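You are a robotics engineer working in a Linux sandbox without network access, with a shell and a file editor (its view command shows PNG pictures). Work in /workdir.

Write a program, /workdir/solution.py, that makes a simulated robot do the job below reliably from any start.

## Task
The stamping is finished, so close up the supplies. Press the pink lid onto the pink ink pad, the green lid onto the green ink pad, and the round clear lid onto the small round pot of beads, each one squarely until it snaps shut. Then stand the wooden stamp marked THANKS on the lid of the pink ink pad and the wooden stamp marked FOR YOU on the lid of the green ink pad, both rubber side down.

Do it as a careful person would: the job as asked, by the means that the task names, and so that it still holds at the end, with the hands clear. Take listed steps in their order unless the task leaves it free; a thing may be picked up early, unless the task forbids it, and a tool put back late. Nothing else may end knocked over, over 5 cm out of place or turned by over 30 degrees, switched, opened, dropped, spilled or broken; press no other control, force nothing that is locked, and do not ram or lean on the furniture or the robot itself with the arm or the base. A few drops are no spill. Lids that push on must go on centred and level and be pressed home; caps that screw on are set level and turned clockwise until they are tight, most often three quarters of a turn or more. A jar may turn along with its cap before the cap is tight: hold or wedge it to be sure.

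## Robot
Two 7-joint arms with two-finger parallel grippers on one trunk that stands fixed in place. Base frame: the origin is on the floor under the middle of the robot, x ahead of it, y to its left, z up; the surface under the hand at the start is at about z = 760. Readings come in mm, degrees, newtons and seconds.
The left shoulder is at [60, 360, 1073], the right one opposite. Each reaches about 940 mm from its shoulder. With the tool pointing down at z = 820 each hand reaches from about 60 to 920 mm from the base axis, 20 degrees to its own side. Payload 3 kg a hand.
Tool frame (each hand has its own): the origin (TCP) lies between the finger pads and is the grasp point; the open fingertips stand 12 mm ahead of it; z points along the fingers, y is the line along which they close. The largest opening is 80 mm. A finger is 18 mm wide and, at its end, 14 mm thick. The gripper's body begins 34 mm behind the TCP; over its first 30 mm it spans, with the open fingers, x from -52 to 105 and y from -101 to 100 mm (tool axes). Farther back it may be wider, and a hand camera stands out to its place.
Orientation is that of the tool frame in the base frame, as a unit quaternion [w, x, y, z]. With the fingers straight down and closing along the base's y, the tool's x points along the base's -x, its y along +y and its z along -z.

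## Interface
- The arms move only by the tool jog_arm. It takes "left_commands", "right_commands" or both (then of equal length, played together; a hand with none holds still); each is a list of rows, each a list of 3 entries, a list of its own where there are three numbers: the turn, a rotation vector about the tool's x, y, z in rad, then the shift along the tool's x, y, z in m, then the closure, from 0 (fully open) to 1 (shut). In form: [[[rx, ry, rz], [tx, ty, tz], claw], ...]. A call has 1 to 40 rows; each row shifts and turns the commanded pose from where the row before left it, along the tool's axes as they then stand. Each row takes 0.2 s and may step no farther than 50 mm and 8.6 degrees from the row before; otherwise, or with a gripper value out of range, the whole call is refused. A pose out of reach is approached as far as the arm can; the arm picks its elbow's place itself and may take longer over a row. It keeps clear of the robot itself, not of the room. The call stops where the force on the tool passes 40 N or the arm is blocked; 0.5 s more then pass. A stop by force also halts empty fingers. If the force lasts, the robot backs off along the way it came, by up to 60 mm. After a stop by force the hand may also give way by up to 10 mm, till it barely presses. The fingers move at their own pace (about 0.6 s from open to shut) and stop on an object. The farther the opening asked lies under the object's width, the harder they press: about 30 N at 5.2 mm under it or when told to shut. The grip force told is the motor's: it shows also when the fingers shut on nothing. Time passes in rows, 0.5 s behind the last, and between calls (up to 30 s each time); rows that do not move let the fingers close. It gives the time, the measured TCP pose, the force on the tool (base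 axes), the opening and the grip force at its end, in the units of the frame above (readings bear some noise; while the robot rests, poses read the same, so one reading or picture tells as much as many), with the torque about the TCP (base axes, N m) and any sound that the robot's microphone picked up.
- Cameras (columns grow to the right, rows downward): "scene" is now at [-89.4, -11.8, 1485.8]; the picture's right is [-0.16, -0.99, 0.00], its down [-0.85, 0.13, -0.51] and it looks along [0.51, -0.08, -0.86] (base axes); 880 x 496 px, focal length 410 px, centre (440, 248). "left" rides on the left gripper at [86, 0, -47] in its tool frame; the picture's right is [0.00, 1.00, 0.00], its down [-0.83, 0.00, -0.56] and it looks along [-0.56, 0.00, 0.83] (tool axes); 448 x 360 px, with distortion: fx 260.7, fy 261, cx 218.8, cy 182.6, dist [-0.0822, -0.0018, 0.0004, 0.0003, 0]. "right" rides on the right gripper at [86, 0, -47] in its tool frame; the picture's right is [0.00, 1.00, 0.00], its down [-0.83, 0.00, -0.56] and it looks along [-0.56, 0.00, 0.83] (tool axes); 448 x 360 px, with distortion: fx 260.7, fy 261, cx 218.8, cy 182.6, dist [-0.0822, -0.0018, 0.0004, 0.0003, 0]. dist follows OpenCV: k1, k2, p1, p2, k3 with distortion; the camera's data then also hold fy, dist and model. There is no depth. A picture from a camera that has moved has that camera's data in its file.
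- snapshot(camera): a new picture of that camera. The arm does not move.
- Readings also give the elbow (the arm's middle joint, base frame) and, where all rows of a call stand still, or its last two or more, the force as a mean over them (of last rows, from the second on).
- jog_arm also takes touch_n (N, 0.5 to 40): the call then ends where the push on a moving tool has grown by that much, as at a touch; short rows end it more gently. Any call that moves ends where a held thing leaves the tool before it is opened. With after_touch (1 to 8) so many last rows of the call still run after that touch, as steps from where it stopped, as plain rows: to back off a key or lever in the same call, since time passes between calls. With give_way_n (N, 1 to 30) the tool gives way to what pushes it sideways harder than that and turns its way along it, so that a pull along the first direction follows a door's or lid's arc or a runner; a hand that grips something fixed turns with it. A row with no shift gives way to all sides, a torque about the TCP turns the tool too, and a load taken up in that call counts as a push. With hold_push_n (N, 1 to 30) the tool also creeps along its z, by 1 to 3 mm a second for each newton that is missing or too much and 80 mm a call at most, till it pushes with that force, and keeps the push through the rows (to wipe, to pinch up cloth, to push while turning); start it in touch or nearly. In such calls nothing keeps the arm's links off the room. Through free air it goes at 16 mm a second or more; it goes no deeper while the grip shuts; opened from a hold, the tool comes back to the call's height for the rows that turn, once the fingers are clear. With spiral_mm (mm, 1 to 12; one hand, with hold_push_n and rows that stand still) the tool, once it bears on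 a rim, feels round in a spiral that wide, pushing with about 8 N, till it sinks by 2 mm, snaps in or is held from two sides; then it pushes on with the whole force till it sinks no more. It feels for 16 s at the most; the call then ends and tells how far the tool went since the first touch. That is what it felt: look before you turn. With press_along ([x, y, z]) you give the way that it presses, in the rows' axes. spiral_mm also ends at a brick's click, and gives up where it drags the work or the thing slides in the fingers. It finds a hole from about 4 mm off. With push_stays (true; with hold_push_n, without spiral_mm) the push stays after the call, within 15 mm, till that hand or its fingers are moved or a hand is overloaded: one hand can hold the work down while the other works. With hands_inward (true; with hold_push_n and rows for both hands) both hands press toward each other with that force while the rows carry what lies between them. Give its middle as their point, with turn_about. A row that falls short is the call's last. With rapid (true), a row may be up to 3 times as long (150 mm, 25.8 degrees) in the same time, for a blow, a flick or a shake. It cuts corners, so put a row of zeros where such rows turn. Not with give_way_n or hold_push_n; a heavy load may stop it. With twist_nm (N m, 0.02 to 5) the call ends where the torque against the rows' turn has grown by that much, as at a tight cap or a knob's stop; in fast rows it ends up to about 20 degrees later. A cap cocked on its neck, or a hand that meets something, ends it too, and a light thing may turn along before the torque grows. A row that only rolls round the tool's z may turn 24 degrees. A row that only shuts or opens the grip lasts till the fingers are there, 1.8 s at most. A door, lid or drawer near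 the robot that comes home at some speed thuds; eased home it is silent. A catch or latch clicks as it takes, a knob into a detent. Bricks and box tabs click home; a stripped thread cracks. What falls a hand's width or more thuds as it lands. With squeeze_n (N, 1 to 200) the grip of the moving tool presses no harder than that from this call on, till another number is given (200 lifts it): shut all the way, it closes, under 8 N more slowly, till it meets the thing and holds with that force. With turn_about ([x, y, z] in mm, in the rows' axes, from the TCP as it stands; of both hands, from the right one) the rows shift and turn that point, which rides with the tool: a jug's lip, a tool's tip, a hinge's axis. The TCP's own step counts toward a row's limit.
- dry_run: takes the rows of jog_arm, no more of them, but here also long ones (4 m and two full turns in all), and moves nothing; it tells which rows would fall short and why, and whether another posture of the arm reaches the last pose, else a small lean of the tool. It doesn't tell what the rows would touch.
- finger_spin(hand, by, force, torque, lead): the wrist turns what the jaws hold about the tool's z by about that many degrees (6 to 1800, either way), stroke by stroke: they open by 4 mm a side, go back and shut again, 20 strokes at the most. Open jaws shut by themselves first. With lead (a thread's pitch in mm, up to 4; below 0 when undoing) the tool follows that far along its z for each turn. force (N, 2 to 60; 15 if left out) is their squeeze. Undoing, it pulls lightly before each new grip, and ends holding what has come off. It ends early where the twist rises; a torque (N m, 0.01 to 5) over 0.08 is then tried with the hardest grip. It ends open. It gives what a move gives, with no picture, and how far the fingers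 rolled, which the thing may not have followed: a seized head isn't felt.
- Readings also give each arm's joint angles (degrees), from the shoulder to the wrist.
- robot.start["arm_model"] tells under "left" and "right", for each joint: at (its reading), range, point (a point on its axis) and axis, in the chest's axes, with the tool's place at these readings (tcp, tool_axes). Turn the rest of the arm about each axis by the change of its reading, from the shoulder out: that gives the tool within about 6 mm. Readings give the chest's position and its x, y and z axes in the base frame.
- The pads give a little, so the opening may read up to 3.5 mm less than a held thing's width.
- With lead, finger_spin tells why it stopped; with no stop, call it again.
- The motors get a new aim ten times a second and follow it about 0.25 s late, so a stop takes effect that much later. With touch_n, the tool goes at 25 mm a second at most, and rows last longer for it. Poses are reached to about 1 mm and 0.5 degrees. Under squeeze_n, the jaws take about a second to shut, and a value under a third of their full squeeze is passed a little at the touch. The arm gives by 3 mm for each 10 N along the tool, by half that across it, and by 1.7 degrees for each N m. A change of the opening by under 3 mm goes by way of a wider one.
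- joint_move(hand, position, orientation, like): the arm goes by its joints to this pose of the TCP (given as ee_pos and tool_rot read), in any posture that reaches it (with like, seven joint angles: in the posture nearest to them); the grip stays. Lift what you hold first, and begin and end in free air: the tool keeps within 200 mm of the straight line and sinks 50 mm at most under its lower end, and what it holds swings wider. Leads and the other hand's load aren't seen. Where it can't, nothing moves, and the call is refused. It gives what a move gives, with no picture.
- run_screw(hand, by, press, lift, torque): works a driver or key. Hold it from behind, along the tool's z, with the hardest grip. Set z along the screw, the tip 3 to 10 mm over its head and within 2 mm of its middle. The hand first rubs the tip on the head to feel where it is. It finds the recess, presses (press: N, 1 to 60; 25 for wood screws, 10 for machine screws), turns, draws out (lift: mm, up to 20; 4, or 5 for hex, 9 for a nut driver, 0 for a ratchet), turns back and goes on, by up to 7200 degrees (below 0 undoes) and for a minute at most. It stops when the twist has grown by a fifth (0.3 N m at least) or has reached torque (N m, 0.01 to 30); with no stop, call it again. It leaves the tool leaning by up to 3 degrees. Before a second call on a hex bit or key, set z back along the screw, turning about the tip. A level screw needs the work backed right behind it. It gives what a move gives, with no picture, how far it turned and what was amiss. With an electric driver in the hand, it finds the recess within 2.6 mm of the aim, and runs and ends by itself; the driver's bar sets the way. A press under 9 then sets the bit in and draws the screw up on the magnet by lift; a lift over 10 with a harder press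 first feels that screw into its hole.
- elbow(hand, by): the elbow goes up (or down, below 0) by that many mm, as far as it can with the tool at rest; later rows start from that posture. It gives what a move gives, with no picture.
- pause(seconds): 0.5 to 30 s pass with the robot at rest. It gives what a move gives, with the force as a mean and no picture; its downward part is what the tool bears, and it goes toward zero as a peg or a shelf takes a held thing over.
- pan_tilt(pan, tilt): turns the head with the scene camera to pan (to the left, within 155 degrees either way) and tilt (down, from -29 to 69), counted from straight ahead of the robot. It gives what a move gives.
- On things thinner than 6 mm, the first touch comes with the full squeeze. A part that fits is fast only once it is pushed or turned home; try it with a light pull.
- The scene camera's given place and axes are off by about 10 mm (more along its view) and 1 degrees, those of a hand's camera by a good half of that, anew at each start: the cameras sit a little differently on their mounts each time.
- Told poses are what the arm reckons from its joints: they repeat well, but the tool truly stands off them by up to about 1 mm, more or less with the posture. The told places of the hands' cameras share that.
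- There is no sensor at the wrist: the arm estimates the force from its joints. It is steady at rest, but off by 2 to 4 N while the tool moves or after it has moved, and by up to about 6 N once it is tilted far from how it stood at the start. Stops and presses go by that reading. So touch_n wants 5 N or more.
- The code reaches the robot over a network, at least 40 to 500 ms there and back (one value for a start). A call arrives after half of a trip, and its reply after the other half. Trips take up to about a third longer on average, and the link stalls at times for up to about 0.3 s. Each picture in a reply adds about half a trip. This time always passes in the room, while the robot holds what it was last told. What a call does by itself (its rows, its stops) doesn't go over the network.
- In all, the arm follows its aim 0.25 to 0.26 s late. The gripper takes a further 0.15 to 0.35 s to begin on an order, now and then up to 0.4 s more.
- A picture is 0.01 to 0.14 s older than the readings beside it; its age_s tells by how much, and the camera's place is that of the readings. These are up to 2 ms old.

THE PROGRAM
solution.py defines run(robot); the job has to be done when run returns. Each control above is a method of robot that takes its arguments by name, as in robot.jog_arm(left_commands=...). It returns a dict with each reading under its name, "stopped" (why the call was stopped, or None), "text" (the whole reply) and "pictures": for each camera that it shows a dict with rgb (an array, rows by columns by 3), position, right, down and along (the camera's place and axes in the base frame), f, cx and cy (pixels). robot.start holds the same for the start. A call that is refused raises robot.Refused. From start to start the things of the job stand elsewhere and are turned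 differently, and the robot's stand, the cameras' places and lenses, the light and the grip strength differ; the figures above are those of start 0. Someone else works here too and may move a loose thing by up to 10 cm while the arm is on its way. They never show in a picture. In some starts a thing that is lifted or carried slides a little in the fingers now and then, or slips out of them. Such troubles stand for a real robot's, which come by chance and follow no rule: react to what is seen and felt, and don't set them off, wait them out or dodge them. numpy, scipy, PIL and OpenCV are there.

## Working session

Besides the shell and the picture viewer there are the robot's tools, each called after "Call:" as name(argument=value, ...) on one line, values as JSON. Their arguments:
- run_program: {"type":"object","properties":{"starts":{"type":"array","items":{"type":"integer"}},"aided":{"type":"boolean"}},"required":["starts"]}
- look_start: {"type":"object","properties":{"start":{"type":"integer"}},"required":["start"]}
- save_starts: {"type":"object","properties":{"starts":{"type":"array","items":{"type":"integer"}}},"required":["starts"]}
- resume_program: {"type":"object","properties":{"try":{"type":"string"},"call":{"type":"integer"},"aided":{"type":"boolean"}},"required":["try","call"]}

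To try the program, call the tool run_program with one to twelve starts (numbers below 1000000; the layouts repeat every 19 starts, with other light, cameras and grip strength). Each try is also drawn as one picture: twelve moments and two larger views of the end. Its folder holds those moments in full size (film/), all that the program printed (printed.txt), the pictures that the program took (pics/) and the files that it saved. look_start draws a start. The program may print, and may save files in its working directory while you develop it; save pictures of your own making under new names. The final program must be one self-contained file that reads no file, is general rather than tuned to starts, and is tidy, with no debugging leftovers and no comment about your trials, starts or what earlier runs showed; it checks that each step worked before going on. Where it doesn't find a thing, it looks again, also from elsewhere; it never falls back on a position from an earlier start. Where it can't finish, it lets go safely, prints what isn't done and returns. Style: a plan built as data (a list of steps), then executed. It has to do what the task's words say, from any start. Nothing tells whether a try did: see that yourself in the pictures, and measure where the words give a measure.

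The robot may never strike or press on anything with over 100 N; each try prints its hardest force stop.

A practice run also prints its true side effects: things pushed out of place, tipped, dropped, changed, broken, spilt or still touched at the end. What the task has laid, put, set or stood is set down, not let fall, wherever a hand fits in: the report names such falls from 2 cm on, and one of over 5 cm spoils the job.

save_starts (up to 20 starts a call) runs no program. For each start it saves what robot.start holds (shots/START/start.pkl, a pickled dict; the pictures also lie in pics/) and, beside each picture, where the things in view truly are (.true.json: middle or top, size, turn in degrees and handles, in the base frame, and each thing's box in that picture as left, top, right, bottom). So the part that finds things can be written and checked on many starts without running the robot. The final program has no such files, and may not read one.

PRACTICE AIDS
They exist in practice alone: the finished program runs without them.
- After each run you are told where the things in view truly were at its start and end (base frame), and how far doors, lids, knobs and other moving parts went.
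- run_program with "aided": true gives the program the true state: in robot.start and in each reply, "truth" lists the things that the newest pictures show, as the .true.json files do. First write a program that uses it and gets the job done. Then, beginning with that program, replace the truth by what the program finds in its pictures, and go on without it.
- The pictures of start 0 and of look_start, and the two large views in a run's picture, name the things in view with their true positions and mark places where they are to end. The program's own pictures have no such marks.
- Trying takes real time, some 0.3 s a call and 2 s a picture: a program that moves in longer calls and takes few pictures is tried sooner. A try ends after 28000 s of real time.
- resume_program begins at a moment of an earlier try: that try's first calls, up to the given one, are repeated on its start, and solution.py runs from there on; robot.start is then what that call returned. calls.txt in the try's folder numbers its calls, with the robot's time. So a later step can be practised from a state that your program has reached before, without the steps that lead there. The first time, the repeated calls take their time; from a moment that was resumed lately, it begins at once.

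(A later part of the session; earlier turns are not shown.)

```bash
cd /workdir/dev && cat build.sh && ./build.sh final && wc -l ../solution.py && cat a_vision.py
```

```text
#!/bin/sh
cd /workdir/dev; cat a_vision.py b_robot.py > sol.py
if [ "$1" = final ]; then cp sol.py ../solution.py; elif [ -n "$1" ]; then cat sol.py c_debug.py d_$1.py > ../solution.py; else cat sol.py c_debug.py > ../solution.py; fi
python -c "import sol"
1224 ../solution.py
"""Close the two ink pads and the bead pot, then stand each stamp on its pad.

Lengths are in mm and angles in degrees. Poses are 4 x 4 matrices; a thing's own
frame has its origin in the middle of its underside, x along its length and z up.
"""
from collections import Counter, deque
from contextlib import suppress
from dataclasses import dataclass
from functools import lru_cache
from itertools import product
from operator import itemgetter

import cv2
import numpy as np
from numpy.linalg import inv, norm
from scipy.ndimage import gaussian_filter1d, map_coordinates
from scipy.optimize import least_squares, minimize
from scipy.spatial.transform import Rotation

# (action, the thing that is moved, the thing that it goes on)
PLAN = [
    ("close", "pink lid", "pink pad"),
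    ("close", "green lid", "green pad"),
    ("close", "clear lid", "bead pot"),
    ("stand", "THANKS stamp", "pink lid"),
    ("stand", "FOR YOU stamp", "green lid"),
]


@dataclass(frozen=True)
class Label:
    """Dark print on a light field on the top of a thing."""
    text: str
    text_size: tuple
    field: tuple
    offset: float = 0.0      # of the field's middle, along the thing's y
    border: tuple = None


@dataclass(frozen=True)
class Shape:
    kind: str
    length: float
    width: float
    height: float
    seat: float = 0.0        # height of the underside of what belongs on it
    tint: int = 0            # +1 pink, -1 green
    label: Label = None
    rubber: tuple = (0, 0, -1)       # which way a stamp's rubber faces

    @property
    def round(self):
        return self.kind in ("pot", "cap")


SHAPES = {
    "pink lid": Shape("lid", 90, 60, 8, seat=8, tint=1),
    "green lid": Shape("lid", 90, 60, 8, seat=8, tint=-1),
    "pink pad": Shape("pad", 90, 60, 14, seat=9, tint=1),
    "green pad": Shape("pad", 90, 60, 14, seat=9, tint=-1),
    "bead pot": Shape("pot", 59, 59, 26, seat=21),
    "clear lid": Shape("cap", 63, 63, 7.3, label=Label("BEADS", (25.8, 5.6), (30, 8), offset=10.7)),
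    "THANKS stamp": Shape("stamp", 50, 28, 26, label=Label("THANKS", (32, 5.9), (47, 25), border=(44.5, 23.3))),
    "FOR YOU stamp": Shape("stamp", 50, 28, 26, label=Label("FOR YOU", (34, 5.9), (47, 25), border=(44.5, 23.3))),
}
FALLEN = {                   # a stamp whose label doesn't show; the rubber faces along x, or up
    "on its side": Shape("fallen", 26, 50, 28, rubber=(1, 0, 0)),
    "on its end": Shape("fallen", 26, 28, 50, rubber=(1, 0, 0)),
    "on its back": Shape("fallen", 28, 50, 26, rubber=(0, 0, 1)),
}
LOOK_ALIKES = [("pink lid", "pink pad"), ("green lid", "green pad"), ("clear lid", "bead pot"),
               ("THANKS stamp", "FOR YOU stamp", "unread stamp", *FALLEN)]
FELT = (77.6, 47.6, 2.5)     # the inked part of a pad, and how far it stands out of the tray
POT_BORE = 28.1              # inner radius of the pot's rim
DESK = 760.0
AREA = ((300, 820), (-660, 660))      # the part of the desk that is searched


# ---------------------------------------------------------------- geometry

def frame(position=(0, 0, 0), yaw=0.0, pitch=0.0, roll=0.0):
    pose = np.eye(4)
    pose[:3, :3] = Rotation.from_euler("ZYX", (yaw, pitch, roll), degrees=True).as_matrix()
    pose[:3, 3] = position
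    return pose


def nudged(pose, change):
    """The pose, shifted and turned in its own axes by (x, y, z, yaw, pitch, roll)."""
    return pose @ frame(change[:3], *change[3:])


def apply(pose, points):
    return np.asarray(points, float) @ pose[:3, :3].T + pose[:3, 3]


def yaw_of(pose):
    return np.degrees(np.arctan2(pose[1, 0], pose[0, 0]))


def tilt_of(pose):
    return np.degrees(np.arccos(min(pose[2, 2], 1.0)))


def lies_flat(pose):
    return pose[2, 3] < DESK + 6 and tilt_of(pose) < 6


def heading(yaw):
    return np.stack([np.cos(np.radians(yaw)), np.sin(np.radians(yaw))], -1)


def wrap(angle, period=360.0):
    return (angle + period / 2) % period - period / 2


def gap(shape, pose, points):
    """Distances, seen from above, from points (x, y) to a thing's outline; below 0 inside."""
    local = np.abs((np.asarray(points, float) - pose[:2, 3]) @ pose[:2, :2])
    if shape.round:
        return norm(local, axis=-1) - shape.width / 2
    beyond = local - (shape.length / 2, shape.width / 2)
    return norm(np.maximum(beyond, 0), axis=-1) + np.minimum(beyond.max(-1), 0)


# ---------------------------------------------------------------- pictures

def blur(image, sigma):
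    return cv2.GaussianBlur(image.astype(np.float32), (0, 0), sigma)


class View:
    """A picture with its camera's pose, its colours scaled so that the desk is white."""

    def __init__(self, picture, pose, hidden=()):
        self.pose = pose
        self.focal = np.array([picture["f"], picture.get("fy", picture["f"])])
        self.centre = np.array([picture["cx"], picture["cy"]])
        self.dist = np.asarray(picture.get("dist", np.zeros(5)), float)
        rgb = np.asarray(picture["rgb"], np.float32)
        paleness = rgb.min(2)
        rgb = rgb / np.maximum(np.median(rgb[paleness >= np.percentile(paleness, 60)], 0), 1)
        red, green, blue = cv2.split(rgb)
        self.grey = (red + green + blue) / 3
        self.magenta = (red + blue) / 2 - green
        self.yellow = green - blue
        self.clear = np.ones(self.grey.shape, np.float32)
        for corners in hidden:
            self.hide(corners)

    def hide(self, corners):
        """Ignore what lies behind the solid with these corners."""
        cv2.fillConvexPoly(self.clear, cv2.convexHull(self.project(corners).astype(np.int32)), 0)

    def project(self, points, pose=None):
        local = apply(inv(self.pose if pose is None else pose), points)
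        depth = np.maximum(local[..., 2], 5.0)
        x, y = local[..., 0] / depth, local[..., 1] / depth
        k1, k2, p1, p2, k3 = self.dist
        r2 = np.minimum(x * x + y * y, 2.5)
        radial = 1 + r2 * (k1 + r2 * (k2 + r2 * k3))
        bent = [x * radial + 2 * p1 * x * y + p2 * (r2 + 2 * x * x),
                y * radial + 2 * p2 * x * y + p1 * (r2 + 2 * y * y)]
        return self.centre + self.focal * np.stack(bent, -1)

    def sample(self, image, points):
        pixels = self.project(points)
        return map_coordinates(image, [pixels[..., 1], pixels[..., 0]], output=float, order=1)

    def sees(self, points):
        return self.sample(self.clear, points) > 0.99

    def pixel_size(self, point):
        return max(apply(inv(self.pose), point)[2], 20.0) / self.focal[0]

    def is_near(self, pose):
        """Whether a thing shows large enough for its tilt to be told."""
        return self.pixel_size(pose[:3, 3]) < 0.8


def lattice(size, pitch):
    """Points that cover a rectangle about the origin, as rows (y falling) and columns (x rising)."""
    xs, ys = ((np.arange(round(side / pitch)) - (round(side / pitch) - 1) / 2) * pitch for side in size)
    x, y = np.meshgrid(xs, -ys)
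    return np.dstack([x, y, np.zeros_like(x)])


class Chart:
    """What a view shows of a level plane, redrawn as from above at 1 mm a pixel."""

    def __init__(self, view, height, area):
        points = lattice(np.ptp(area, axis=1), 1.0) + (*np.mean(area, axis=1), DESK + height)
        self.xy = points[..., :2]
        self.seen = view.sees(points)
        self.grey = view.sample(view.grey, points)
        level = blur(self.grey, 1) + 0.05
        self.magenta = blur(view.sample(view.magenta, points), 1) / level
        self.yellow = blur(view.sample(view.yellow, points), 1) / level

    def bare(self):
        """Where there is nothing but the plain white desk."""
        shade = np.log(blur(self.grey, 1) + 0.05)
        return (self.seen & (self.grey > 0.5) & (np.abs(shade - blur(shade, 5)) < 0.04)
                & (np.abs(self.yellow) < 0.1) & (np.abs(self.magenta) < 0.1))

    def peaks(self, score, least, count):
        """The places of the highest separate peaks of a score, with their values."""
        score = np.where(self.seen, score, 0).astype(np.float32)
        score[score < cv2.dilate(score, np.ones((5, 5), np.uint8))] = 0
        for _ in range(count):
            _, value, _, (column, row) = cv2.minMaxLoc(score)
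            if value < least:
                return
            yield self.xy[row, column], value
            cv2.circle(score, (column, row), 26, 0, -1)


def ring_mean(image, inner, outer):
    """The mean of a chart's image over a ring about each pixel."""
    radius = norm(lattice((2 * int(outer) + 3,) * 2, 1.0), axis=-1)
    kernel = ((radius >= inner) & (radius <= outer)).astype(np.float32)
    return cv2.filter2D(image.astype(np.float32), -1, kernel / kernel.sum(), borderType=cv2.BORDER_CONSTANT)


# ---------------------------------------------------------------- fitting shapes to pictures

# How far (x, y, z, yaw, pitch, roll) may be expected to differ from a first guess.
AS_HIGH = (30, 30, 0.001, 30, 0.001, 0.001)
ABOUT_AS_HIGH = (30, 30, 2, 30, 0.001, 0.001)
LEVEL = (30, 30, 30, 30, 0.001, 0.001)
ANYHOW = (30, 30, 30, 30, 3, 3)
IN_HAND = (10, 10, 10, 10, 1, 0.3)


def outline(shape, eye):
    """Points on the edge that shows best from the eye (in the thing's frame), with outward normals."""
    if shape.round:
        normals = np.c_[heading(np.arange(0, 360, 4) - 43.0), np.zeros(90)]
        return normals * POT_BORE + (0, 0, shape.height), normals
    length, width, side = FELT if shape.kind == "pad" else (shape.length, shape.width, 0)
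    half = np.array([length - 0.5, width - 0.5, 0]) / 2       # blur eats a little of a coloured patch
    points, normals = [], []
    for normal in np.array([(1, 0, 0), (0, 1, 0), (-1, 0, 0), (0, -1, 0)], float):
        along = np.cross((0, 0, 1), normal)
        faces_eye = (eye - normal * half) @ normal > 0
        for share in np.linspace(-0.9, 0.9, 24):
            points.append((normal + share * along) * half + (0, 0, shape.height - side * faces_eye))
            normals.append(normal)
    return np.array(points), np.array(normals)


@dataclass
class Edges:
    points: np.ndarray       # on the thing's outline, in its frame
    normals: np.ndarray
    pixels: np.ndarray       # where the picture shows the edge
    across: np.ndarray       # the edge's normals in the picture

    def misfit(self, view, pose, camera=None):
        return ((view.project(apply(pose, self.points), camera) - self.pixels) * self.across).sum(1)


def trace_edges(view, shape, pose, reach):
    """Search across the expected outline, as far as reach, for the real one."""
    points, normals = outline(shape, apply(inv(pose), view.pose[:3, 3]))
    steps = np.arange(-reach - 1.5, reach + 1.55, 0.1)
    rays = apply(pose, points[:, None] + steps[:, None] * normals[:, None])
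    image = -np.log(view.grey + 0.3) if shape.round else view.magenta * shape.tint
    slope = -10 * gaussian_filter1d(view.sample(image, rays), 4, axis=1, order=1)
    seen = cv2.erode(view.sees(rays).astype(np.uint8), np.ones((1, 25), np.uint8)) > 0
    slope = np.where(seen & (np.abs(steps) <= reach), slope, 0)
    keep = (slope.max(1) > 0.008) & seen[:, len(steps) // 2]
    spots = rays[np.arange(len(rays)), slope.argmax(1)][keep]
    pixels = view.project(spots)
    along = view.project(spots + np.cross((0, 0, 1), normals[keep]) @ pose[:3, :3].T) - pixels
    across = along[:, ::-1] * (1, -1) / norm(along, axis=1, keepdims=True)
    return Edges(points[keep], normals[keep], pixels, across)


def fit_outline(view, shape, guess, freedom, reaches):
    """Lay a lid's, pad's or pot's outline over the picture. Gives how well it fits (0: not), and the pose."""
    change = np.zeros(6)
    for reach in reaches:
        edges = trace_edges(view, shape, nudged(guess, change), reach)
        if len(edges.points) < 25:
            return 0, guess
        change = least_squares(lambda c: np.r_[edges.misfit(view, nudged(guess, c)), c / freedom],
                               change, loss="soft_l1", f_scale=0.5, x_scale=freedom, max_nfev=25).x
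    pose = nudged(guess, change)
    misfit = np.abs(edges.misfit(view, pose)) / max(1.5, 0.9 / view.pixel_size(pose[:3, 3]))
    held_both_ways = np.abs(edges.normals[misfit < 1, :2]).sum(0).min() >= 8
    colour = np.median(view.sample(view.magenta / (view.grey + 0.05), apply(pose, edges.points - 4 * edges.normals)))
    if np.mean(misfit < 1) < 0.65 or not held_both_ways or shape.tint and shape.tint * colour < 0.08:
        return 0, guess
    return np.maximum(1 - misfit, 0).mean(), pose


def fit_mount(shots, lid):
    """The nudge of the camera that makes all (view, edges) of one lid agree, and the misfit left, in pixels."""
    def misfits(values):
        pose = lid @ frame((*values[6:8], 0), values[8])
        return [edges.misfit(view, pose, nudged(view.pose, values[:6])) + values[9] for view, edges in shots]

    spread = (15, 15, 15, 1, 1, 1, 50, 50, 20, 0.1)
    values = least_squares(lambda v: np.concatenate([*misfits(v), v / spread]), np.zeros(10),
                           loss="soft_l1", f_scale=0.5, x_scale=spread).x
    return values[:6], max(np.median(np.abs(misfit)) for misfit in misfits(values))


def fit_pot(view, shape, guess):
    """Settle on the rim, rather than on the edge of the heap of beads, and fit it."""
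    points, normals = outline(shape, None)
    shifts = lattice((24, 24), 0.5).reshape(-1, 1, 3)
    image = np.log(view.grey + 0.3)
    step = max(0.6, view.pixel_size(guess[:3, 3]))
    rise = (view.sample(image, apply(guess, shifts + points + step * normals))
            - view.sample(image, apply(guess, shifts + points - step * normals)))
    guess = guess @ frame(shifts[np.clip(rise, -0.06, 0.06).sum(1).argmax(), 0])
    match, pose = fit_outline(view, shape, guess, AS_HIGH, (2 * step, 1.5 * step))
    beads, desk = (np.median(view.sample(view.grey, apply(pose, points + out * normals))) for out in (-14, 10))
    colour = view.sample(np.hypot(view.magenta, view.yellow) / (view.grey + 0.05), apply(pose, points + normals))
    return match * (beads < 0.7 * desk and np.percentile(colour, 75) < 0.16), pose


@lru_cache(maxsize=None)
def label_print(label):
    """The label as a picture of 0.1 mm a pixel: 1 where it is light, 0 on the print."""
    sheet = np.zeros((200, 900), np.uint8)
    cv2.putText(sheet, label.text, (30, 150), cv2.FONT_HERSHEY_SIMPLEX, 4.5, 255, 19)
    left, top, width, height = cv2.boundingRect(sheet)
    ink = np.zeros((round(label.field[1] * 10), round(label.field[0] * 10)), np.uint8)
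    middle = np.array(ink.shape[::-1]) // 2
    half = np.round(np.array(label.text_size) * 5).astype(int)
    (x0, y0), (x1, y1) = middle - half, middle + half
    ink[y0:y1, x0:x1] = cv2.resize(sheet[top:top + height, left:left + width], (x1 - x0, y1 - y0))
    if label.border:
        half = np.round(np.array(label.border) * 5).astype(int)
        cv2.rectangle(ink, (middle - half).tolist(), (middle + half).tolist(), 255, 5)
    return 1 - ink.astype(np.float32) / 255


def label_pattern(view, shape, pose, pitch):
    """The label as sharp as this view shows it, and its pose in the thing's frame."""
    place = frame((0, shape.label.offset, shape.height))
    sigma = 10 * view.pixel_size((pose @ place)[:3, 3])
    size = tuple(round(side / pitch) for side in shape.label.field)
    return cv2.resize(blur(label_print(shape.label), sigma), size, interpolation=cv2.INTER_AREA), place


def fit_label(view, shape, guess, freedom, reach, turns=(0,)):
    """Find a thing's label within reach of the guess. Gives how alike it looks (to 1), and the pose."""
    pattern, place = label_pattern(view, shape, guess, 0.5)
    patch = view.sample(view.grey, apply(guess, lattice((110, 110), 0.5) + (0, 0, shape.height))).astype(np.float32)
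    window = apply(place, lattice(np.add(shape.label.field, 2 * reach), 0.5))
    matches = []
    for turn in turns:
        turned = guess @ frame(yaw=turn)
        cells = apply(frame(yaw=turn), window)[..., :2] * (2, -2) + (len(patch) - 1) / 2
        match = cv2.matchTemplate(cv2.remap(patch, cells.astype(np.float32), None, cv2.INTER_LINEAR),
                                  pattern, cv2.TM_CCOEFF_NORMED)
        _, likeness, _, (column, row) = cv2.minMaxLoc(match)
        matches.append((likeness, turned @ frame((column / 2 - reach, reach - row / 2, 0))))
    start = max(matches, key=lambda match: match[0])[1]

    pattern, _ = label_pattern(view, shape, guess, 0.4)
    points = lattice(shape.label.field, 0.4).reshape(-1, 3)
    shading = np.linalg.qr(points + (0, 0, 1))[0]

    def contrast(values):
        values = values - shading @ (shading.T @ values)
        return values / (norm(values) + 1e-9)

    def misfit(change):
        return contrast(view.sample(view.grey, apply(nudged(start, change) @ place, points))) - wanted

    wanted = contrast(pattern.ravel())
    change = least_squares(lambda c: np.r_[40 * misfit(c), c / freedom], np.zeros(6), x_scale=freedom, max_nfev=20).x
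    pose = nudged(start, change)
    in_sight = view.sees(apply(pose @ place, points)).mean() > 0.8
    return (1 - norm(misfit(change)) ** 2 / 2) * in_sight, pose


def find_label(view, shape, guess, reach):
    """Like fit_label, for a thing that may be turned any way, and may lean."""
    likeness, pose = fit_label(view, shape, guess, ABOUT_AS_HIGH, reach, range(0, 360, 6))
    if likeness > 0.45 and view.is_near(guess):
        leaning = fit_label(view, shape, pose, ANYHOW, 1)
        if leaning[0] > likeness + 0.04 and tilt_of(leaning[1]) < 40 and -5 < leaning[1][2, 3] - DESK < 35:
            return leaning
    return likeness, pose


@lru_cache(maxsize=None)
def stamp_surface(shape):
    """Points all over a stamp, their normals, and which of them are on the rubber."""
    size = np.array([shape.length, shape.width, shape.height])
    points, normals = [], []
    for axis, side in product(range(3), (-1, 1)):
        face = lattice(np.roll(size, 2 - axis)[:2], 2.0).reshape(-1, 3) + (0, 0, side * size[axis] / 2)
        points.append(np.roll(face, axis - 2, axis=1))
        normals.append(np.tile(side * np.eye(3)[axis], (len(face), 1)))
    points = np.concatenate(points)
    return points + (0, 0, shape.height / 2), np.concatenate(normals), points @ shape.rubber > 9


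def fit_block(view, shape, guess, turns=(0,)):
    """Lay a stamp's wood and rubber over their colours. Gives the pixels explained, their share, and the pose."""
    magenta, yellow = (blur(image / (view.grey + 0.05), 1) for image in (view.magenta, view.yellow))
    red = np.clip(np.minimum(magenta - 0.16, yellow + 0.08) / 0.08, -1, 1)
    wood = np.clip(np.minimum(0.16 - magenta, yellow - 0.12) / 0.07, -1, 1)
    wood[2 * magenta + yellow < 0] = -1
    points, normals, on_rubber = stamp_surface(shape)

    def cover(change):
        pose = guess @ frame((*change[:2], 0), change[2])
        rays = apply(inv(pose), view.pose[:3, 3]) - points
        pixels = 4 * view.focal[0] ** 2 * np.maximum((rays * normals).sum(1), 0) / norm(rays, axis=1) ** 3
        agreement = sum(view.sample(image, apply(pose, points[part])) @ pixels[part]
                        for image, part in ((red, on_rubber & (pixels > 0)), (wood, ~on_rubber & (pixels > 0))))
        return agreement, pixels.sum()

    starts = sorted(product((-5, 0, 5), (-5, 0, 5), turns), key=lambda start: -cover(start)[0])[:3]
    fits = [minimize(lambda c: -cover(c)[0], start, method="Nelder-Mead", tol=0.3,
                     options={"initial_simplex": start + np.eye(4, 3) * (4, 4, 12)}) for start in starts]
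    best = min(fits, key=lambda fit: fit.fun)
    return -best.fun, -best.fun / cover(best.x)[1], guess @ frame((*best.x[:2], 0), best.x[2])


# ---------------------------------------------------------------- finding things
# Each finder yields (name, merit, pose) for what it finds of its kind within an area.

def readings_of_patch(view, chart, contour):
    """What a coloured patch may be: (kind, middle, yaw), by its outline and by any lettering in it."""
    middle, (length, width), yaw = cv2.minAreaRect(chart.xy[contour[:, 0, 1], contour[:, 0, 0]].astype(np.float32))
    if length < width:
        length, width, yaw = width, length, yaw + 90
    if not (64 < length < 200 and 38 < width < 150):
        return
    inside = cv2.drawContours(np.zeros(chart.grey.shape, np.uint8), [contour], 0, 1, -1)
    if length < 110 and width < 75 and cv2.contourArea(cv2.convexHull(contour)) > 0.8 * length * width:
        face = apply(frame((*middle, DESK + 11), yaw), lattice((0.7 * length, 0.6 * width), 1.0))
        shade = blur(view.sample(view.grey, face), 0.8)
        if view.sees(face).all():
            yield "lid" if np.std(shade - blur(shade, 5)) > 0.05 * np.mean(shade) else "pad", middle, yaw
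    inside = cv2.erode(inside, np.ones((13, 13), np.uint8)) > 0
    if inside.sum() > 3000:
        letters = chart.xy[inside & (blur(chart.grey, 0.8) > 1.2 * np.percentile(chart.grey[inside], 65))]
        if len(letters) > 60:
            along = np.linalg.eigh(np.cov(letters.T))[1][:, 1]
            yield "lid", letters.mean(0), np.degrees(np.arctan2(along[1], along[0]))


def find_lids_and_pads(view, area):
    chart = Chart(view, 11, area)
    for colour, tint in (("pink", 1), ("green", -1)):
        mask = ((chart.magenta * tint > (0.25 if tint > 0 else 0.12)) & chart.seen).astype(np.uint8)
        mask = cv2.morphologyEx(mask, cv2.MORPH_OPEN, np.ones((3, 3), np.uint8))
        for contour in cv2.findContours(mask, cv2.RETR_EXTERNAL, cv2.CHAIN_APPROX_NONE)[0]:
            for kind, middle, yaw in readings_of_patch(view, chart, contour):
                name, guess = f"{colour} {kind}", frame((*middle, DESK), yaw)
                freedom = ANYHOW if kind == "lid" and view.is_near(guess) else LEVEL
                for reaches in ((12, 6, 3, 2), (6, 4, 3, 2)):
                    match, pose = fit_outline(view, SHAPES[name], guess, freedom, reaches)
                    if match and -25 < pose[2, 3] - DESK < 45:
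                        yield name, match, pose


def find_pot(view, area):
    chart = Chart(view, 20, area)
    dark = (chart.grey < 0.75 * ring_mean(chart.grey, 0, 60) / (ring_mean(chart.grey > 0, 0, 60) + 0.01)) & chart.seen
    pink = ring_mean(dark & (chart.magenta > 0.1) & (chart.yellow < 0.05), 0, 22)
    gold = ring_mean(dark & (chart.yellow > 0.15), 0, 22)
    score = np.minimum(np.minimum(pink, gold) / 0.08, 1) * (ring_mean(dark, 0, 22) - ring_mean(dark, 36, 42))
    for middle, merit in chart.peaks(score, 0.55, 3):
        match, pose = fit_pot(view, SHAPES["bead pot"], frame((*middle, DESK)))
        if match:
            yield "bead pot", merit, pose


def find_clear_lid(view, area):
    shape = SHAPES["clear lid"]
    for raised in (0, 10, SHAPES["bead pot"].seat):
        chart = Chart(view, shape.height + raised, area)
        shade = np.log(blur(chart.grey, 0.8) + 0.05)
        ridge = cv2.morphologyEx(shade, cv2.MORPH_TOPHAT, cv2.getStructuringElement(cv2.MORPH_ELLIPSE, (11, 11)))
        ridge = np.minimum(ridge / 0.08, 1) * chart.seen
        ring = ring_mean(ridge, 27, 30) - (ring_mean(ridge, 21, 24) + ring_mean(ridge, 33, 36)) / 2
        window = ring_mean(shade, 27, 30) - ring_mean(shade, 21, 24)
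        for middle, merit in chart.peaks(ring + np.clip(window, 0, 0.2), 0.35, 3):
            likeness, pose = find_label(view, shape, frame((*middle, DESK + raised)), 5)
            if likeness > 0.75 and likeness * merit > 0.42:
                yield "clear lid", likeness * merit, pose


def desk_top(chart):
    """The pixels on the desk, as against the wooden floor beyond its edge."""
    pale = (np.abs(chart.yellow) < 0.1) & (chart.grey > 0.5) & chart.seen
    pale = cv2.morphologyEx(pale.astype(np.uint8), cv2.MORPH_OPEN, np.ones((9, 9), np.uint8))
    desk = np.zeros_like(pale)
    patches = cv2.findContours(pale, cv2.RETR_EXTERNAL, cv2.CHAIN_APPROX_SIMPLE)[0]
    if patches:
        cv2.fillConvexPoly(desk, cv2.convexHull(max(patches, key=cv2.contourArea)), 1)
    return (desk > 0) & chart.seen


def find_stamps(view, area):
    names = [name for name, shape in SHAPES.items() if shape.kind == "stamp"]
    chart = Chart(view, 20, area)
    wood = (chart.yellow > 0.15) & (2 * chart.magenta + chart.yellow > 0)
    rubber = (chart.magenta > 0.2) & (chart.yellow > -0.04)
    stamp = (wood | rubber) & desk_top(chart)
    eye = view.pose[:3, 3]
    for middle, _ in chart.peaks(ring_mean(stamp, 0, 18) - ring_mean(stamp, 36, 44), 0.25, 4):
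        guesses = [frame((*middle + (eye[:2] - middle) * raised / (eye[2] - DESK - 20), DESK + raised))
                   for raised in (0, 17)]       # on the desk, or on a closed pad
        likeness, pose, name = max(((*find_label(view, SHAPES[name], guess, 14), name)
                                    for name, guess in product(names, guesses)), key=itemgetter(0))
        shows_rubber = np.sum(norm(chart.xy[stamp & rubber] - middle, axis=1) < 35) > 40
        if likeness > 0.75:
            yield name, likeness, pose
        elif shows_rubber or not view.is_near(guesses[0]):
            postures = {**FALLEN, "unread stamp": SHAPES[name]}
            _, share, pose, posture = max(((*fit_block(view, shape, guess, range(0, 360, 30)), posture)
                                           for (posture, shape), guess in product(postures.items(), guesses)),
                                          key=itemgetter(0))
            if share > 0.3:
                yield posture, share, pose


FINDERS = (find_lids_and_pads, find_pot, find_clear_lid, find_stamps)


def finger_solids(hand, opening):
    """The corners of two solids that enclose the fingers."""
    corners = [(x, opening / 2 + out, z) for x in (-12, 12)
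               for out, z in ((-2, -14), (17, -14), (-2, 14), (42, 14), (42, 30), (10, 30))]
    return [apply(hand, np.multiply(corners, (1, side, 1))) for side in (-1, 1)]


def finger_points(hand, opening):
    """Points on the tips and the backs of the fingers."""
    profile = ((0, -12), (7, -12), (14, -12), (21, 7), (28, 14), (35, 21), (42, 28))
    return apply(hand, [(x, side * (opening / 2 + out), z) for x in (-9, 0, 9) for side in (-1, 1) for out, z in profile])
```

```bash
cd /workdir/dev && cat b_robot.py | head -420
```

```text
def solid(shape, pose, spare=2):
    """The corners of a solid that encloses a thing."""
    if shape.round:
        base = heading(np.arange(0, 360, 15)) * (shape.width / 2 + spare)
    else:
        base = np.array(list(product((-1, 1), repeat=2))) * (shape.length / 2 + spare, shape.width / 2 + spare)
    return apply(pose, [(*point, z) for point in base for z in (-spare, shape.height)])


def refit(view, shape, guess, freedom):
    """The pose of a thing that is within about a centimetre of the guess, or None."""
    if shape.label:
        likeness, pose = fit_label(view, shape, guess, freedom, 12, (-6, 0, 6))
        found = likeness > 0.7
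    elif shape.kind == "fallen":
        _, share, pose = fit_block(view, shape, guess)
        found = share > 0.25
    elif shape.round:
        found, pose = fit_pot(view, shape, guess)
    else:
        found, pose = fit_outline(view, shape, guess, freedom, (10, 3, 2))
    return pose if found else None


# ---------------------------------------------------------------- the arms
# A hand's frame is the tool's, turned over: z runs from the TCP up to the wrist, and the camera
# faces toward x. An aim is the (x, y, z, yaw, pitch, roll) of that frame.

class Trouble(Exception):
    """Something did not go as expected; the step can be tried again."""


class Missing(Trouble):
    """A search of the whole desk did not turn a thing up."""


FULL_OPENING = 80.0
FINGERTIP = 12.2             # how far the fingers reach below the TCP
PALM = lattice((168, 216), 12).reshape(-1, 3) + (-27, 0, 34)        # the underside of the gripper's body
REACH = (265, 770)           # of a hand that points down, as seen from above its shoulder
WRIST_PLAY = 145             # how far it can turn either way from the wrist's middle
CAMERA_SLANT = 34.0          # the pitch that makes a hand's camera look straight down
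TRAVEL = DESK + 90           # an empty hand moves about at this height or above
TURNED_OVER = frame(pitch=180)


def hand_pose(aim):
    return frame(aim[:3], *aim[3:])


def shifted(aim, x=0.0, y=0.0, z=0.0):
    """The aim, shifted along the hand's own axes."""
    return np.r_[apply(hand_pose(aim), (x, y, z)), aim[3:]]


def at_height(aim, height):
    return np.r_[aim[:2], height, aim[3:]]


class Arm:
    def __init__(self, robot, side):
        self.robot = robot
        self.side = side
        self.sign = 1 if side == "left" else -1
        self.shoulder = np.array([60, 360 * self.sign])
        self.opening = FULL_OPENING
        self.held_width = None
        self.heard = ""
        self.read(robot.start)
        self.aim = np.r_[self.stance[:3], np.round(self.stance[3:])]
        picture = robot.start["pictures"][side]
        camera = frame(picture["position"])
        axes = np.transpose([picture["right"], picture["down"], picture["along"]])
        camera[:3, :3] = Rotation.from_matrix(axes).as_matrix()
        self.mount = inv(self.hand) @ camera

    def read(self, reply):
        tool = frame(reply[self.side + "_ee_pos"])
        tool[:3, :3] = Rotation.from_quat(np.roll(reply[self.side + "_tool_rot"], -1)).as_matrix()
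        self.hand = tool @ TURNED_OVER
        self.stance = self.aim_for(self.hand)
        self.width = reply[self.side + "_width"]
        self.elbow_astray = abs(reply[self.side + "_joint angles"][2]) > 40
        self.heard += str(reply.get("heard") or "")

    def distance(self, place):
        return norm(np.asarray(place)[..., :2] - self.shoulder, axis=-1)

    def reaches(self, place, margin=0):
        return (REACH[0] + margin < self.distance(place)) & (self.distance(place) < REACH[1] - margin)

    def bearing(self, place):
        ahead, aside = place[:2] - self.shoulder
        return np.degrees(np.arctan2(aside, ahead))

    def easy_yaw(self, place):
        """The yaw at which the wrist stands in the middle of its range over this place."""
        return self.bearing(place) - 45 * self.sign

    def aim_for(self, pose):
        """The aim for a pose of the hand, with that yaw, give or take a full turn, which the wrist can take."""
        yaw, pitch, roll = Rotation.from_matrix(pose[:3, :3]).as_euler("ZYX", degrees=True)
        easy = self.easy_yaw(pose[:3, 3])
        return np.r_[pose[:3, 3], easy + wrap(yaw - easy), pitch, roll]

    def strain(self, aim):
        """How awkward an aim is for this arm; infinite where it can't work there."""
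        points = apply(hand_pose(aim), [(0, 0, 0), (25, 0, 0), (0, 0, 250)])
        twist = abs(aim[3] - self.easy_yaw(aim)) + norm(aim[4:]) / 2
        if twist > WRIST_PLAY or not self.reaches(points).all():
            return np.inf
        return 0.01 * twist + 0.003 * self.distance(points).max()

    def miss(self, aim):
        """How far the hand is from an aim, with 3 mm counted for each degree."""
        return norm((aim - self.stance) * (1, 1, 1, 3, 3, 3), axis=-1)

    def jog(self, goal, pace, **options):
        """Go straight toward an aim, pace mm a row, and rest. Tells whether something stopped the arm."""
        way = goal - self.aim
        count = int(np.ceil(max(norm(way[:3]) / pace, norm(way[3:]) / 7.5)))
        aims = [*np.linspace(self.aim, goal, count + 1), goal, goal]
        for first in range(0, len(aims) - 1, 40):
            tools = [hand_pose(aim) @ TURNED_OVER for aim in aims[first:first + 41]]
            steps = [inv(before) @ after for before, after in zip(tools, tools[1:])]
            rows = [[Rotation.from_matrix(step[:3, :3]).as_rotvec().tolist(), (step[:3, 3] / 1000).tolist(),
                     1 - self.opening / FULL_OPENING] for step in steps]
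            reply = self.robot.jog_arm(**{self.side + "_commands": rows}, **options)
            self.read(reply)
            if reply["stopped"]:
                line = np.linspace(self.aim, goal, 2000)
                goal = line[self.miss(line).argmin()]
                break
        self.aim = goal if self.miss(goal) < 4 else self.stance
        if self.held_width and self.width < self.held_width - 8:
            self.held_width = None
            raise Trouble("it slipped out of the fingers")
        return bool(reply["stopped"])

    def move(self, goal):
        """Move through free air, and make sure of having arrived."""
        for _ in range(3):
            if self.jog(goal, 20 if self.held_width else 35):
                raise Trouble(f"the {self.side} arm was stopped on its way")
            if self.miss(goal) < 4:
                return
        raise Trouble(f"the {self.side} arm does not reach {np.round(goal[:3])}")

    def rise(self, height):
        if self.aim[2] < height:
            self.move(at_height(self.aim, height))

    def travel(self, goal, floor=TRAVEL):
        """Cross the desk no lower than the floor, and then come straight down."""
        self.rise(floor)
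        self.move(at_height(goal, max(goal[2], floor)))
        if goal[2] < floor:
            self.move(goal)

    def home_in(self, goal):
        """Come down on an aim in stages, taking out the error that the joints leave."""
        correction = np.zeros(6)
        for above in (10, 5):
            self.move(shifted(goal, z=above) + correction)
            correction[:3] += (shifted(goal, z=above) - self.stance)[:3]
        self.move(goal + correction)
        return correction

    def feel(self, goal, force, pace=1.5):
        """Go slowly toward an aim. Tells whether the hand met that force before it got there."""
        return self.jog(goal, pace, touch_n=force)

    def set_fingers(self, opening):
        self.held_width = None
        self.opening = float(min(opening, FULL_OPENING))
        row = [[0, 0, 0], [0, 0, 0], 1 - self.opening / FULL_OPENING]
        self.read(self.robot.jog_arm(**{self.side + "_commands": [row] * 2}))

    def viewpoint(self, place, yaw, height, ahead, aside=0.0, pitch=0.0):
        """The aim at which the camera has the place that far ahead and aside, from that height over the desk."""
        eye = apply(frame((*place[:2], DESK), yaw), (-ahead, -aside, height))
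        return np.r_[eye - apply(frame(yaw=yaw, pitch=pitch), self.mount[:3, 3]), yaw, pitch, 0]

    def look(self):
        picture = self.robot.snapshot(camera=self.side)["pictures"][self.side]
        return View(picture, self.hand @ self.mount, finger_solids(self.hand, self.width))

    def park(self):
        """Go to the side, and bring the elbow back up if it has wandered."""
        rest = np.array([520, 660 * self.sign, DESK + 240, 0, 0, 0])
        if self.miss(rest) > 10:
            self.travel(rest)
        if self.elbow_astray:
            bearing = float(self.bearing(rest))
            with suppress(self.robot.Refused):
                self.read(self.robot.joint_move(hand=self.side, position=rest[:3].tolist(), orientation=[0, 0, 1, 0],
                                                like=[-bearing, 8, 0, 120, 0, 52, -bearing]))
                self.aim = self.stance


# ---------------------------------------------------------------- the job

STATIONS = [(590, 140), (590, 430), (590, -140), (590, -430)]       # for looks from high above
MORE_STATIONS = [(640, -300), (480, -280), (500, 0), (480, 280), (640, 300)]
CALIBRATION_LOOKS = [(-105, 140, 0), (-50, 220, 85), (0, 130, 0), (50, 220, -85), (105, 140, 0)]  # turn, height, aside
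GRIPS = {                    # the hand's turns against a thing, and its shifts from the middle
    "lid": ((0, 180), (0, -8, 8, -16, 16, -24, 24)),
    "cap": ((-140, -115, -90, -65, -40, 40, 65, 90, 115, 140), (0,)),       # clear of its tab
    "stamp": ((0, 180, 90, 270), (0, -6, 6)),
    "fallen": ((0, 180, 90, 270), (0,)),
    "righting": ((0,), (-3,)),
}
RIGHTING = (-10, 50)         # the hand's pitch as it takes a fallen stamp, and as it lets it rock onto its rubber
NUDGES = [(0, 0), (0.9, 0), (-0.9, 0), (0, 0.9), (0, -0.9), (1.8, 0), (-1.8, 0)]    # for a lid that doesn't go on
ATTEMPTS = 14


def around(place, radius):
    return np.c_[place[:2] - radius, place[:2] + radius]


def levelled(pose, height=DESK):
    return frame((*pose[:2, 3], height), yaw_of(pose))


@dataclass
class Grip:
    arm: Arm
    pose: np.ndarray         # of the hand, in the thing's frame
    width: float
    spare: float             # left between each open finger and the thing
    merit: float
    key: tuple               # tells it from the other grips


@dataclass
class Load:
    name: str
    arm: Arm
    origin: np.ndarray       # the arm's aim when it gripped
    held: np.ndarray         # the thing's pose in the hand's frame
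    seen: np.ndarray = None  # the same as the hand's camera showed it then


class Job:
    def __init__(self, robot):
        self.arms = [Arm(robot, side) for side in ("left", "right")]
        self.troubles = (Trouble, robot.Refused)
        self.poses = {}
        self.shapes = dict(SHAPES)       # of the things as they lie now
        self.placed = set()              # lids that snapped on, and stamps that were stood on them
        self.sides = deque((30, -70, 100, -20, 70, -110))       # the wrist's turns for close looks
        self.failures = Counter()        # by grip
        self.fumbles = Counter()         # by thing: how often in a row the fingers failed to take it
        self.grip = None
        self.load = None

    def use(self, arm):
        """Get an arm ready, and the other one out of its way."""
        for other in self.arms:
            if other is not arm:
                other.park()
        if arm.elbow_astray:
            arm.park()
        return arm

    def nearest_arm(self, place):
        return self.use(min(self.arms, key=lambda arm: arm.distance(place)))

    # ---- looking

    def overlook(self, place):
        """A view straight down from high above a place."""
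        arm = self.nearest_arm(place)
        out = np.subtract(place, arm.shoulder)
        place = arm.shoulder + out * min(1, 580 / norm(out))
        arm.travel(arm.viewpoint(place, 0, 370, 0, pitch=CAMERA_SLANT))
        return arm.look()

    def note(self, view, area):
        """Keep the best find of each thing that a view shows. Gives all distinct finds, best first."""
        finds = []
        for name, merit, pose in sorted((find for finder in FINDERS for find in finder(view, area)),
                                        key=itemgetter(1), reverse=True):
            if not any(name == other and norm((pose - at)[:2, 3]) < 25 for other, _, at in finds):
                finds.append((name, merit, pose))
        for name, _, pose in reversed(finds):
            if name in SHAPES:
                self.poses[name], self.shapes[name] = pose, SHAPES[name]
        return finds

    def leads(self, name):
        """Where a thing may be: where it was last seen, then what a wider and wider search turns up."""
        stations = STATIONS + MORE_STATIONS
        if name in self.poses:
            last = self.poses[name][:2, 3]
            yield last
            stations = [last] + stations
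        alike = next(group for group in LOOK_ALIKES if name in group)
        for station in stations:
            finds = self.note(self.overlook(station), AREA)
            for other, _, pose in sorted(finds, key=lambda find: find[0] != name):
                if other in alike:
                    yield pose[:2, 3]

    def locate(self, name):
        """Find a thing and measure its pose from close by. A fallen stamp passes for the one that is missed."""
        for place in self.leads(name):
            arm = self.nearest_arm(place)
            if not arm.reaches(place):
                continue
            fallen = []
            for _ in range(2):
                arm.travel(arm.viewpoint(place, arm.easy_yaw(place) - self.sides[0] * arm.sign, 155, 60))
                for other, merit, pose in self.note(arm.look(), around(place, 140)):
                    if other == name and norm(pose[:2, 3] - place) < 60:
                        self.poses[name] = pose
                        return pose
                    if other in FALLEN and norm(pose[:2, 3] - place) < 40:
                        fallen.append((other, merit, pose))
                self.sides.rotate(-1)
            if fallen and SHAPES[name].kind == "stamp":
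                posture, _, self.poses[name] = max(fallen, key=itemgetter(1))
                self.shapes[name] = FALLEN[posture]
                return self.poses[name]
        self.poses.pop(name, None)
        raise Missing(f"the {name} is nowhere to be seen")

    def calibrate(self, arm):
        """Find how the hand's camera really sits, from several views of one ink lid."""
        name = "pink lid" if arm.side == "left" else "green lid"
        for _ in range(3):
            lid = levelled(self.locate(name))
            place = lid[:2, 3]
            shots = []
            for turn, height, aside in CALIBRATION_LOOKS:
                self.use(arm).travel(arm.viewpoint(place, arm.easy_yaw(place) + turn, height, 70, aside))
                view = arm.look()
                finds = [(match, pose) for other, match, pose in find_lids_and_pads(view, around(place, 110))
                         if other == name and norm(pose[:2, 3] - place) < 40]
                if finds:
                    pose = max(finds, key=itemgetter(0))[1]
                    pose = pose @ frame(yaw=180 * round((yaw_of(lid) - yaw_of(pose)) / 180))
                    shots.append((view, trace_edges(view, SHAPES[name], pose, 2)))
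            if len(shots) >= 4:
                change, error = fit_mount(shots, lid)
                if error < 0.6:
                    arm.mount = nudged(arm.mount, change)
                    return
        raise Trouble(f"the {arm.side} camera could not be calibrated")

    def prepare(self):
        for arm in self.arms:
            self.calibrate(arm)
        for station in reversed(STATIONS):
            self.note(self.overlook(station), AREA)

    def look_closely(self, arm, name, yaw, height, floor=TRAVEL):
        """A view from just behind a thing, which shows it past whatever the hand holds."""
        shape, pose = self.shapes[name], self.poses[name]
        near_end = ((pose[:2, 3] - solid(shape, pose)[:, :2]) @ heading(yaw)).max()
        arm.travel(at_height(arm.viewpoint(pose[:3, 3], yaw, 0, near_end + 2), height), floor)
        return arm.look()

    def confirm(self, view, name):
        """Measure a thing once more where it is expected."""
        pose = refit(view, self.shapes[name], self.poses[name], AS_HIGH)
        if pose is None:
            raise Trouble(f"the {name} is no longer where it was")
        self.poses[name] = pose
        return pose

    # ---- planning

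    def top(self, name):
        return solid(self.shapes[name], self.poses[name], 0)[:, 2].max()

    def room(self, points, ignored):
        """How far points are, sideways, from the things that stand as high as they are."""
        gaps = [gap(self.shapes[name], pose, points[points[:, 2] < self.top(name) + 2, :2])
                for name, pose in self.poses.items() if name not in ignored]
        return np.concatenate([[30.0], *gaps]).min()

    def clear_height(self, start, end):
        """The height of the TCP at which the fingers, and their load, clear all that lies along the way."""
        way = np.linspace(start[:2], end[:2], 30)
        others, depth = set(self.poses), FINGERTIP
        if self.load:
            others.remove(self.load.name)
            depth = self.load_depth(self.load.arm.aim)
        tops = [self.top(name) for name in others if gap(self.shapes[name], self.poses[name], way).min() < 110]
        return max(tops + [DESK + 26]) + 15 + depth

    def load_depth(self, aim):
        """How far the load hangs below the TCP when the hand is turned like this."""
        return aim[2] - solid(self.shapes[self.load.name], hand_pose(aim) @ self.load.held, 0)[:, 2].min()

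    def grips(self, name, righting=False):
        """The ways in which a hand can take a thing as it lies."""
        shape, pose = self.shapes[name], self.poses[name]
        turns, shifts = GRIPS["righting" if righting else shape.kind]
        height = max(shape.height - (2 if righting else 8), FINGERTIP + 1.1)
        flat = lies_flat(pose)
        leans = (1,) if flat else (1, 0.5, 0)       # the share of the thing's tilt that the hand takes on
        for arm, turn, shift, lean in product(self.arms, turns, shifts, leans):
            aim = arm.aim_for(pose @ frame(yaw=turn) @ frame((shift, 0, height)))
            aim[4:] = lean * aim[4:] + (righting * RIGHTING[0], 0)
            hand = hand_pose(aim)
            palm = apply(hand, PALM)
            if arm.strain(aim) == np.inf or palm[:, 2].min() < DESK + 8 or self.room(palm, [name]) < 3:
                continue
            width = shape.width if turn % 180 == 0 else shape.length
            room = self.room(finger_points(hand, width), [name])
            if flat and room < 2:
                continue
            key = (name, arm.side, turn, shift, lean)
            label_hidden = shape.round and turn > 0
            merit = (np.clip(room, -5, 10) - 0.15 * abs(shift) - 0.15 * width - (1 - lean) * tilt_of(pose)
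```

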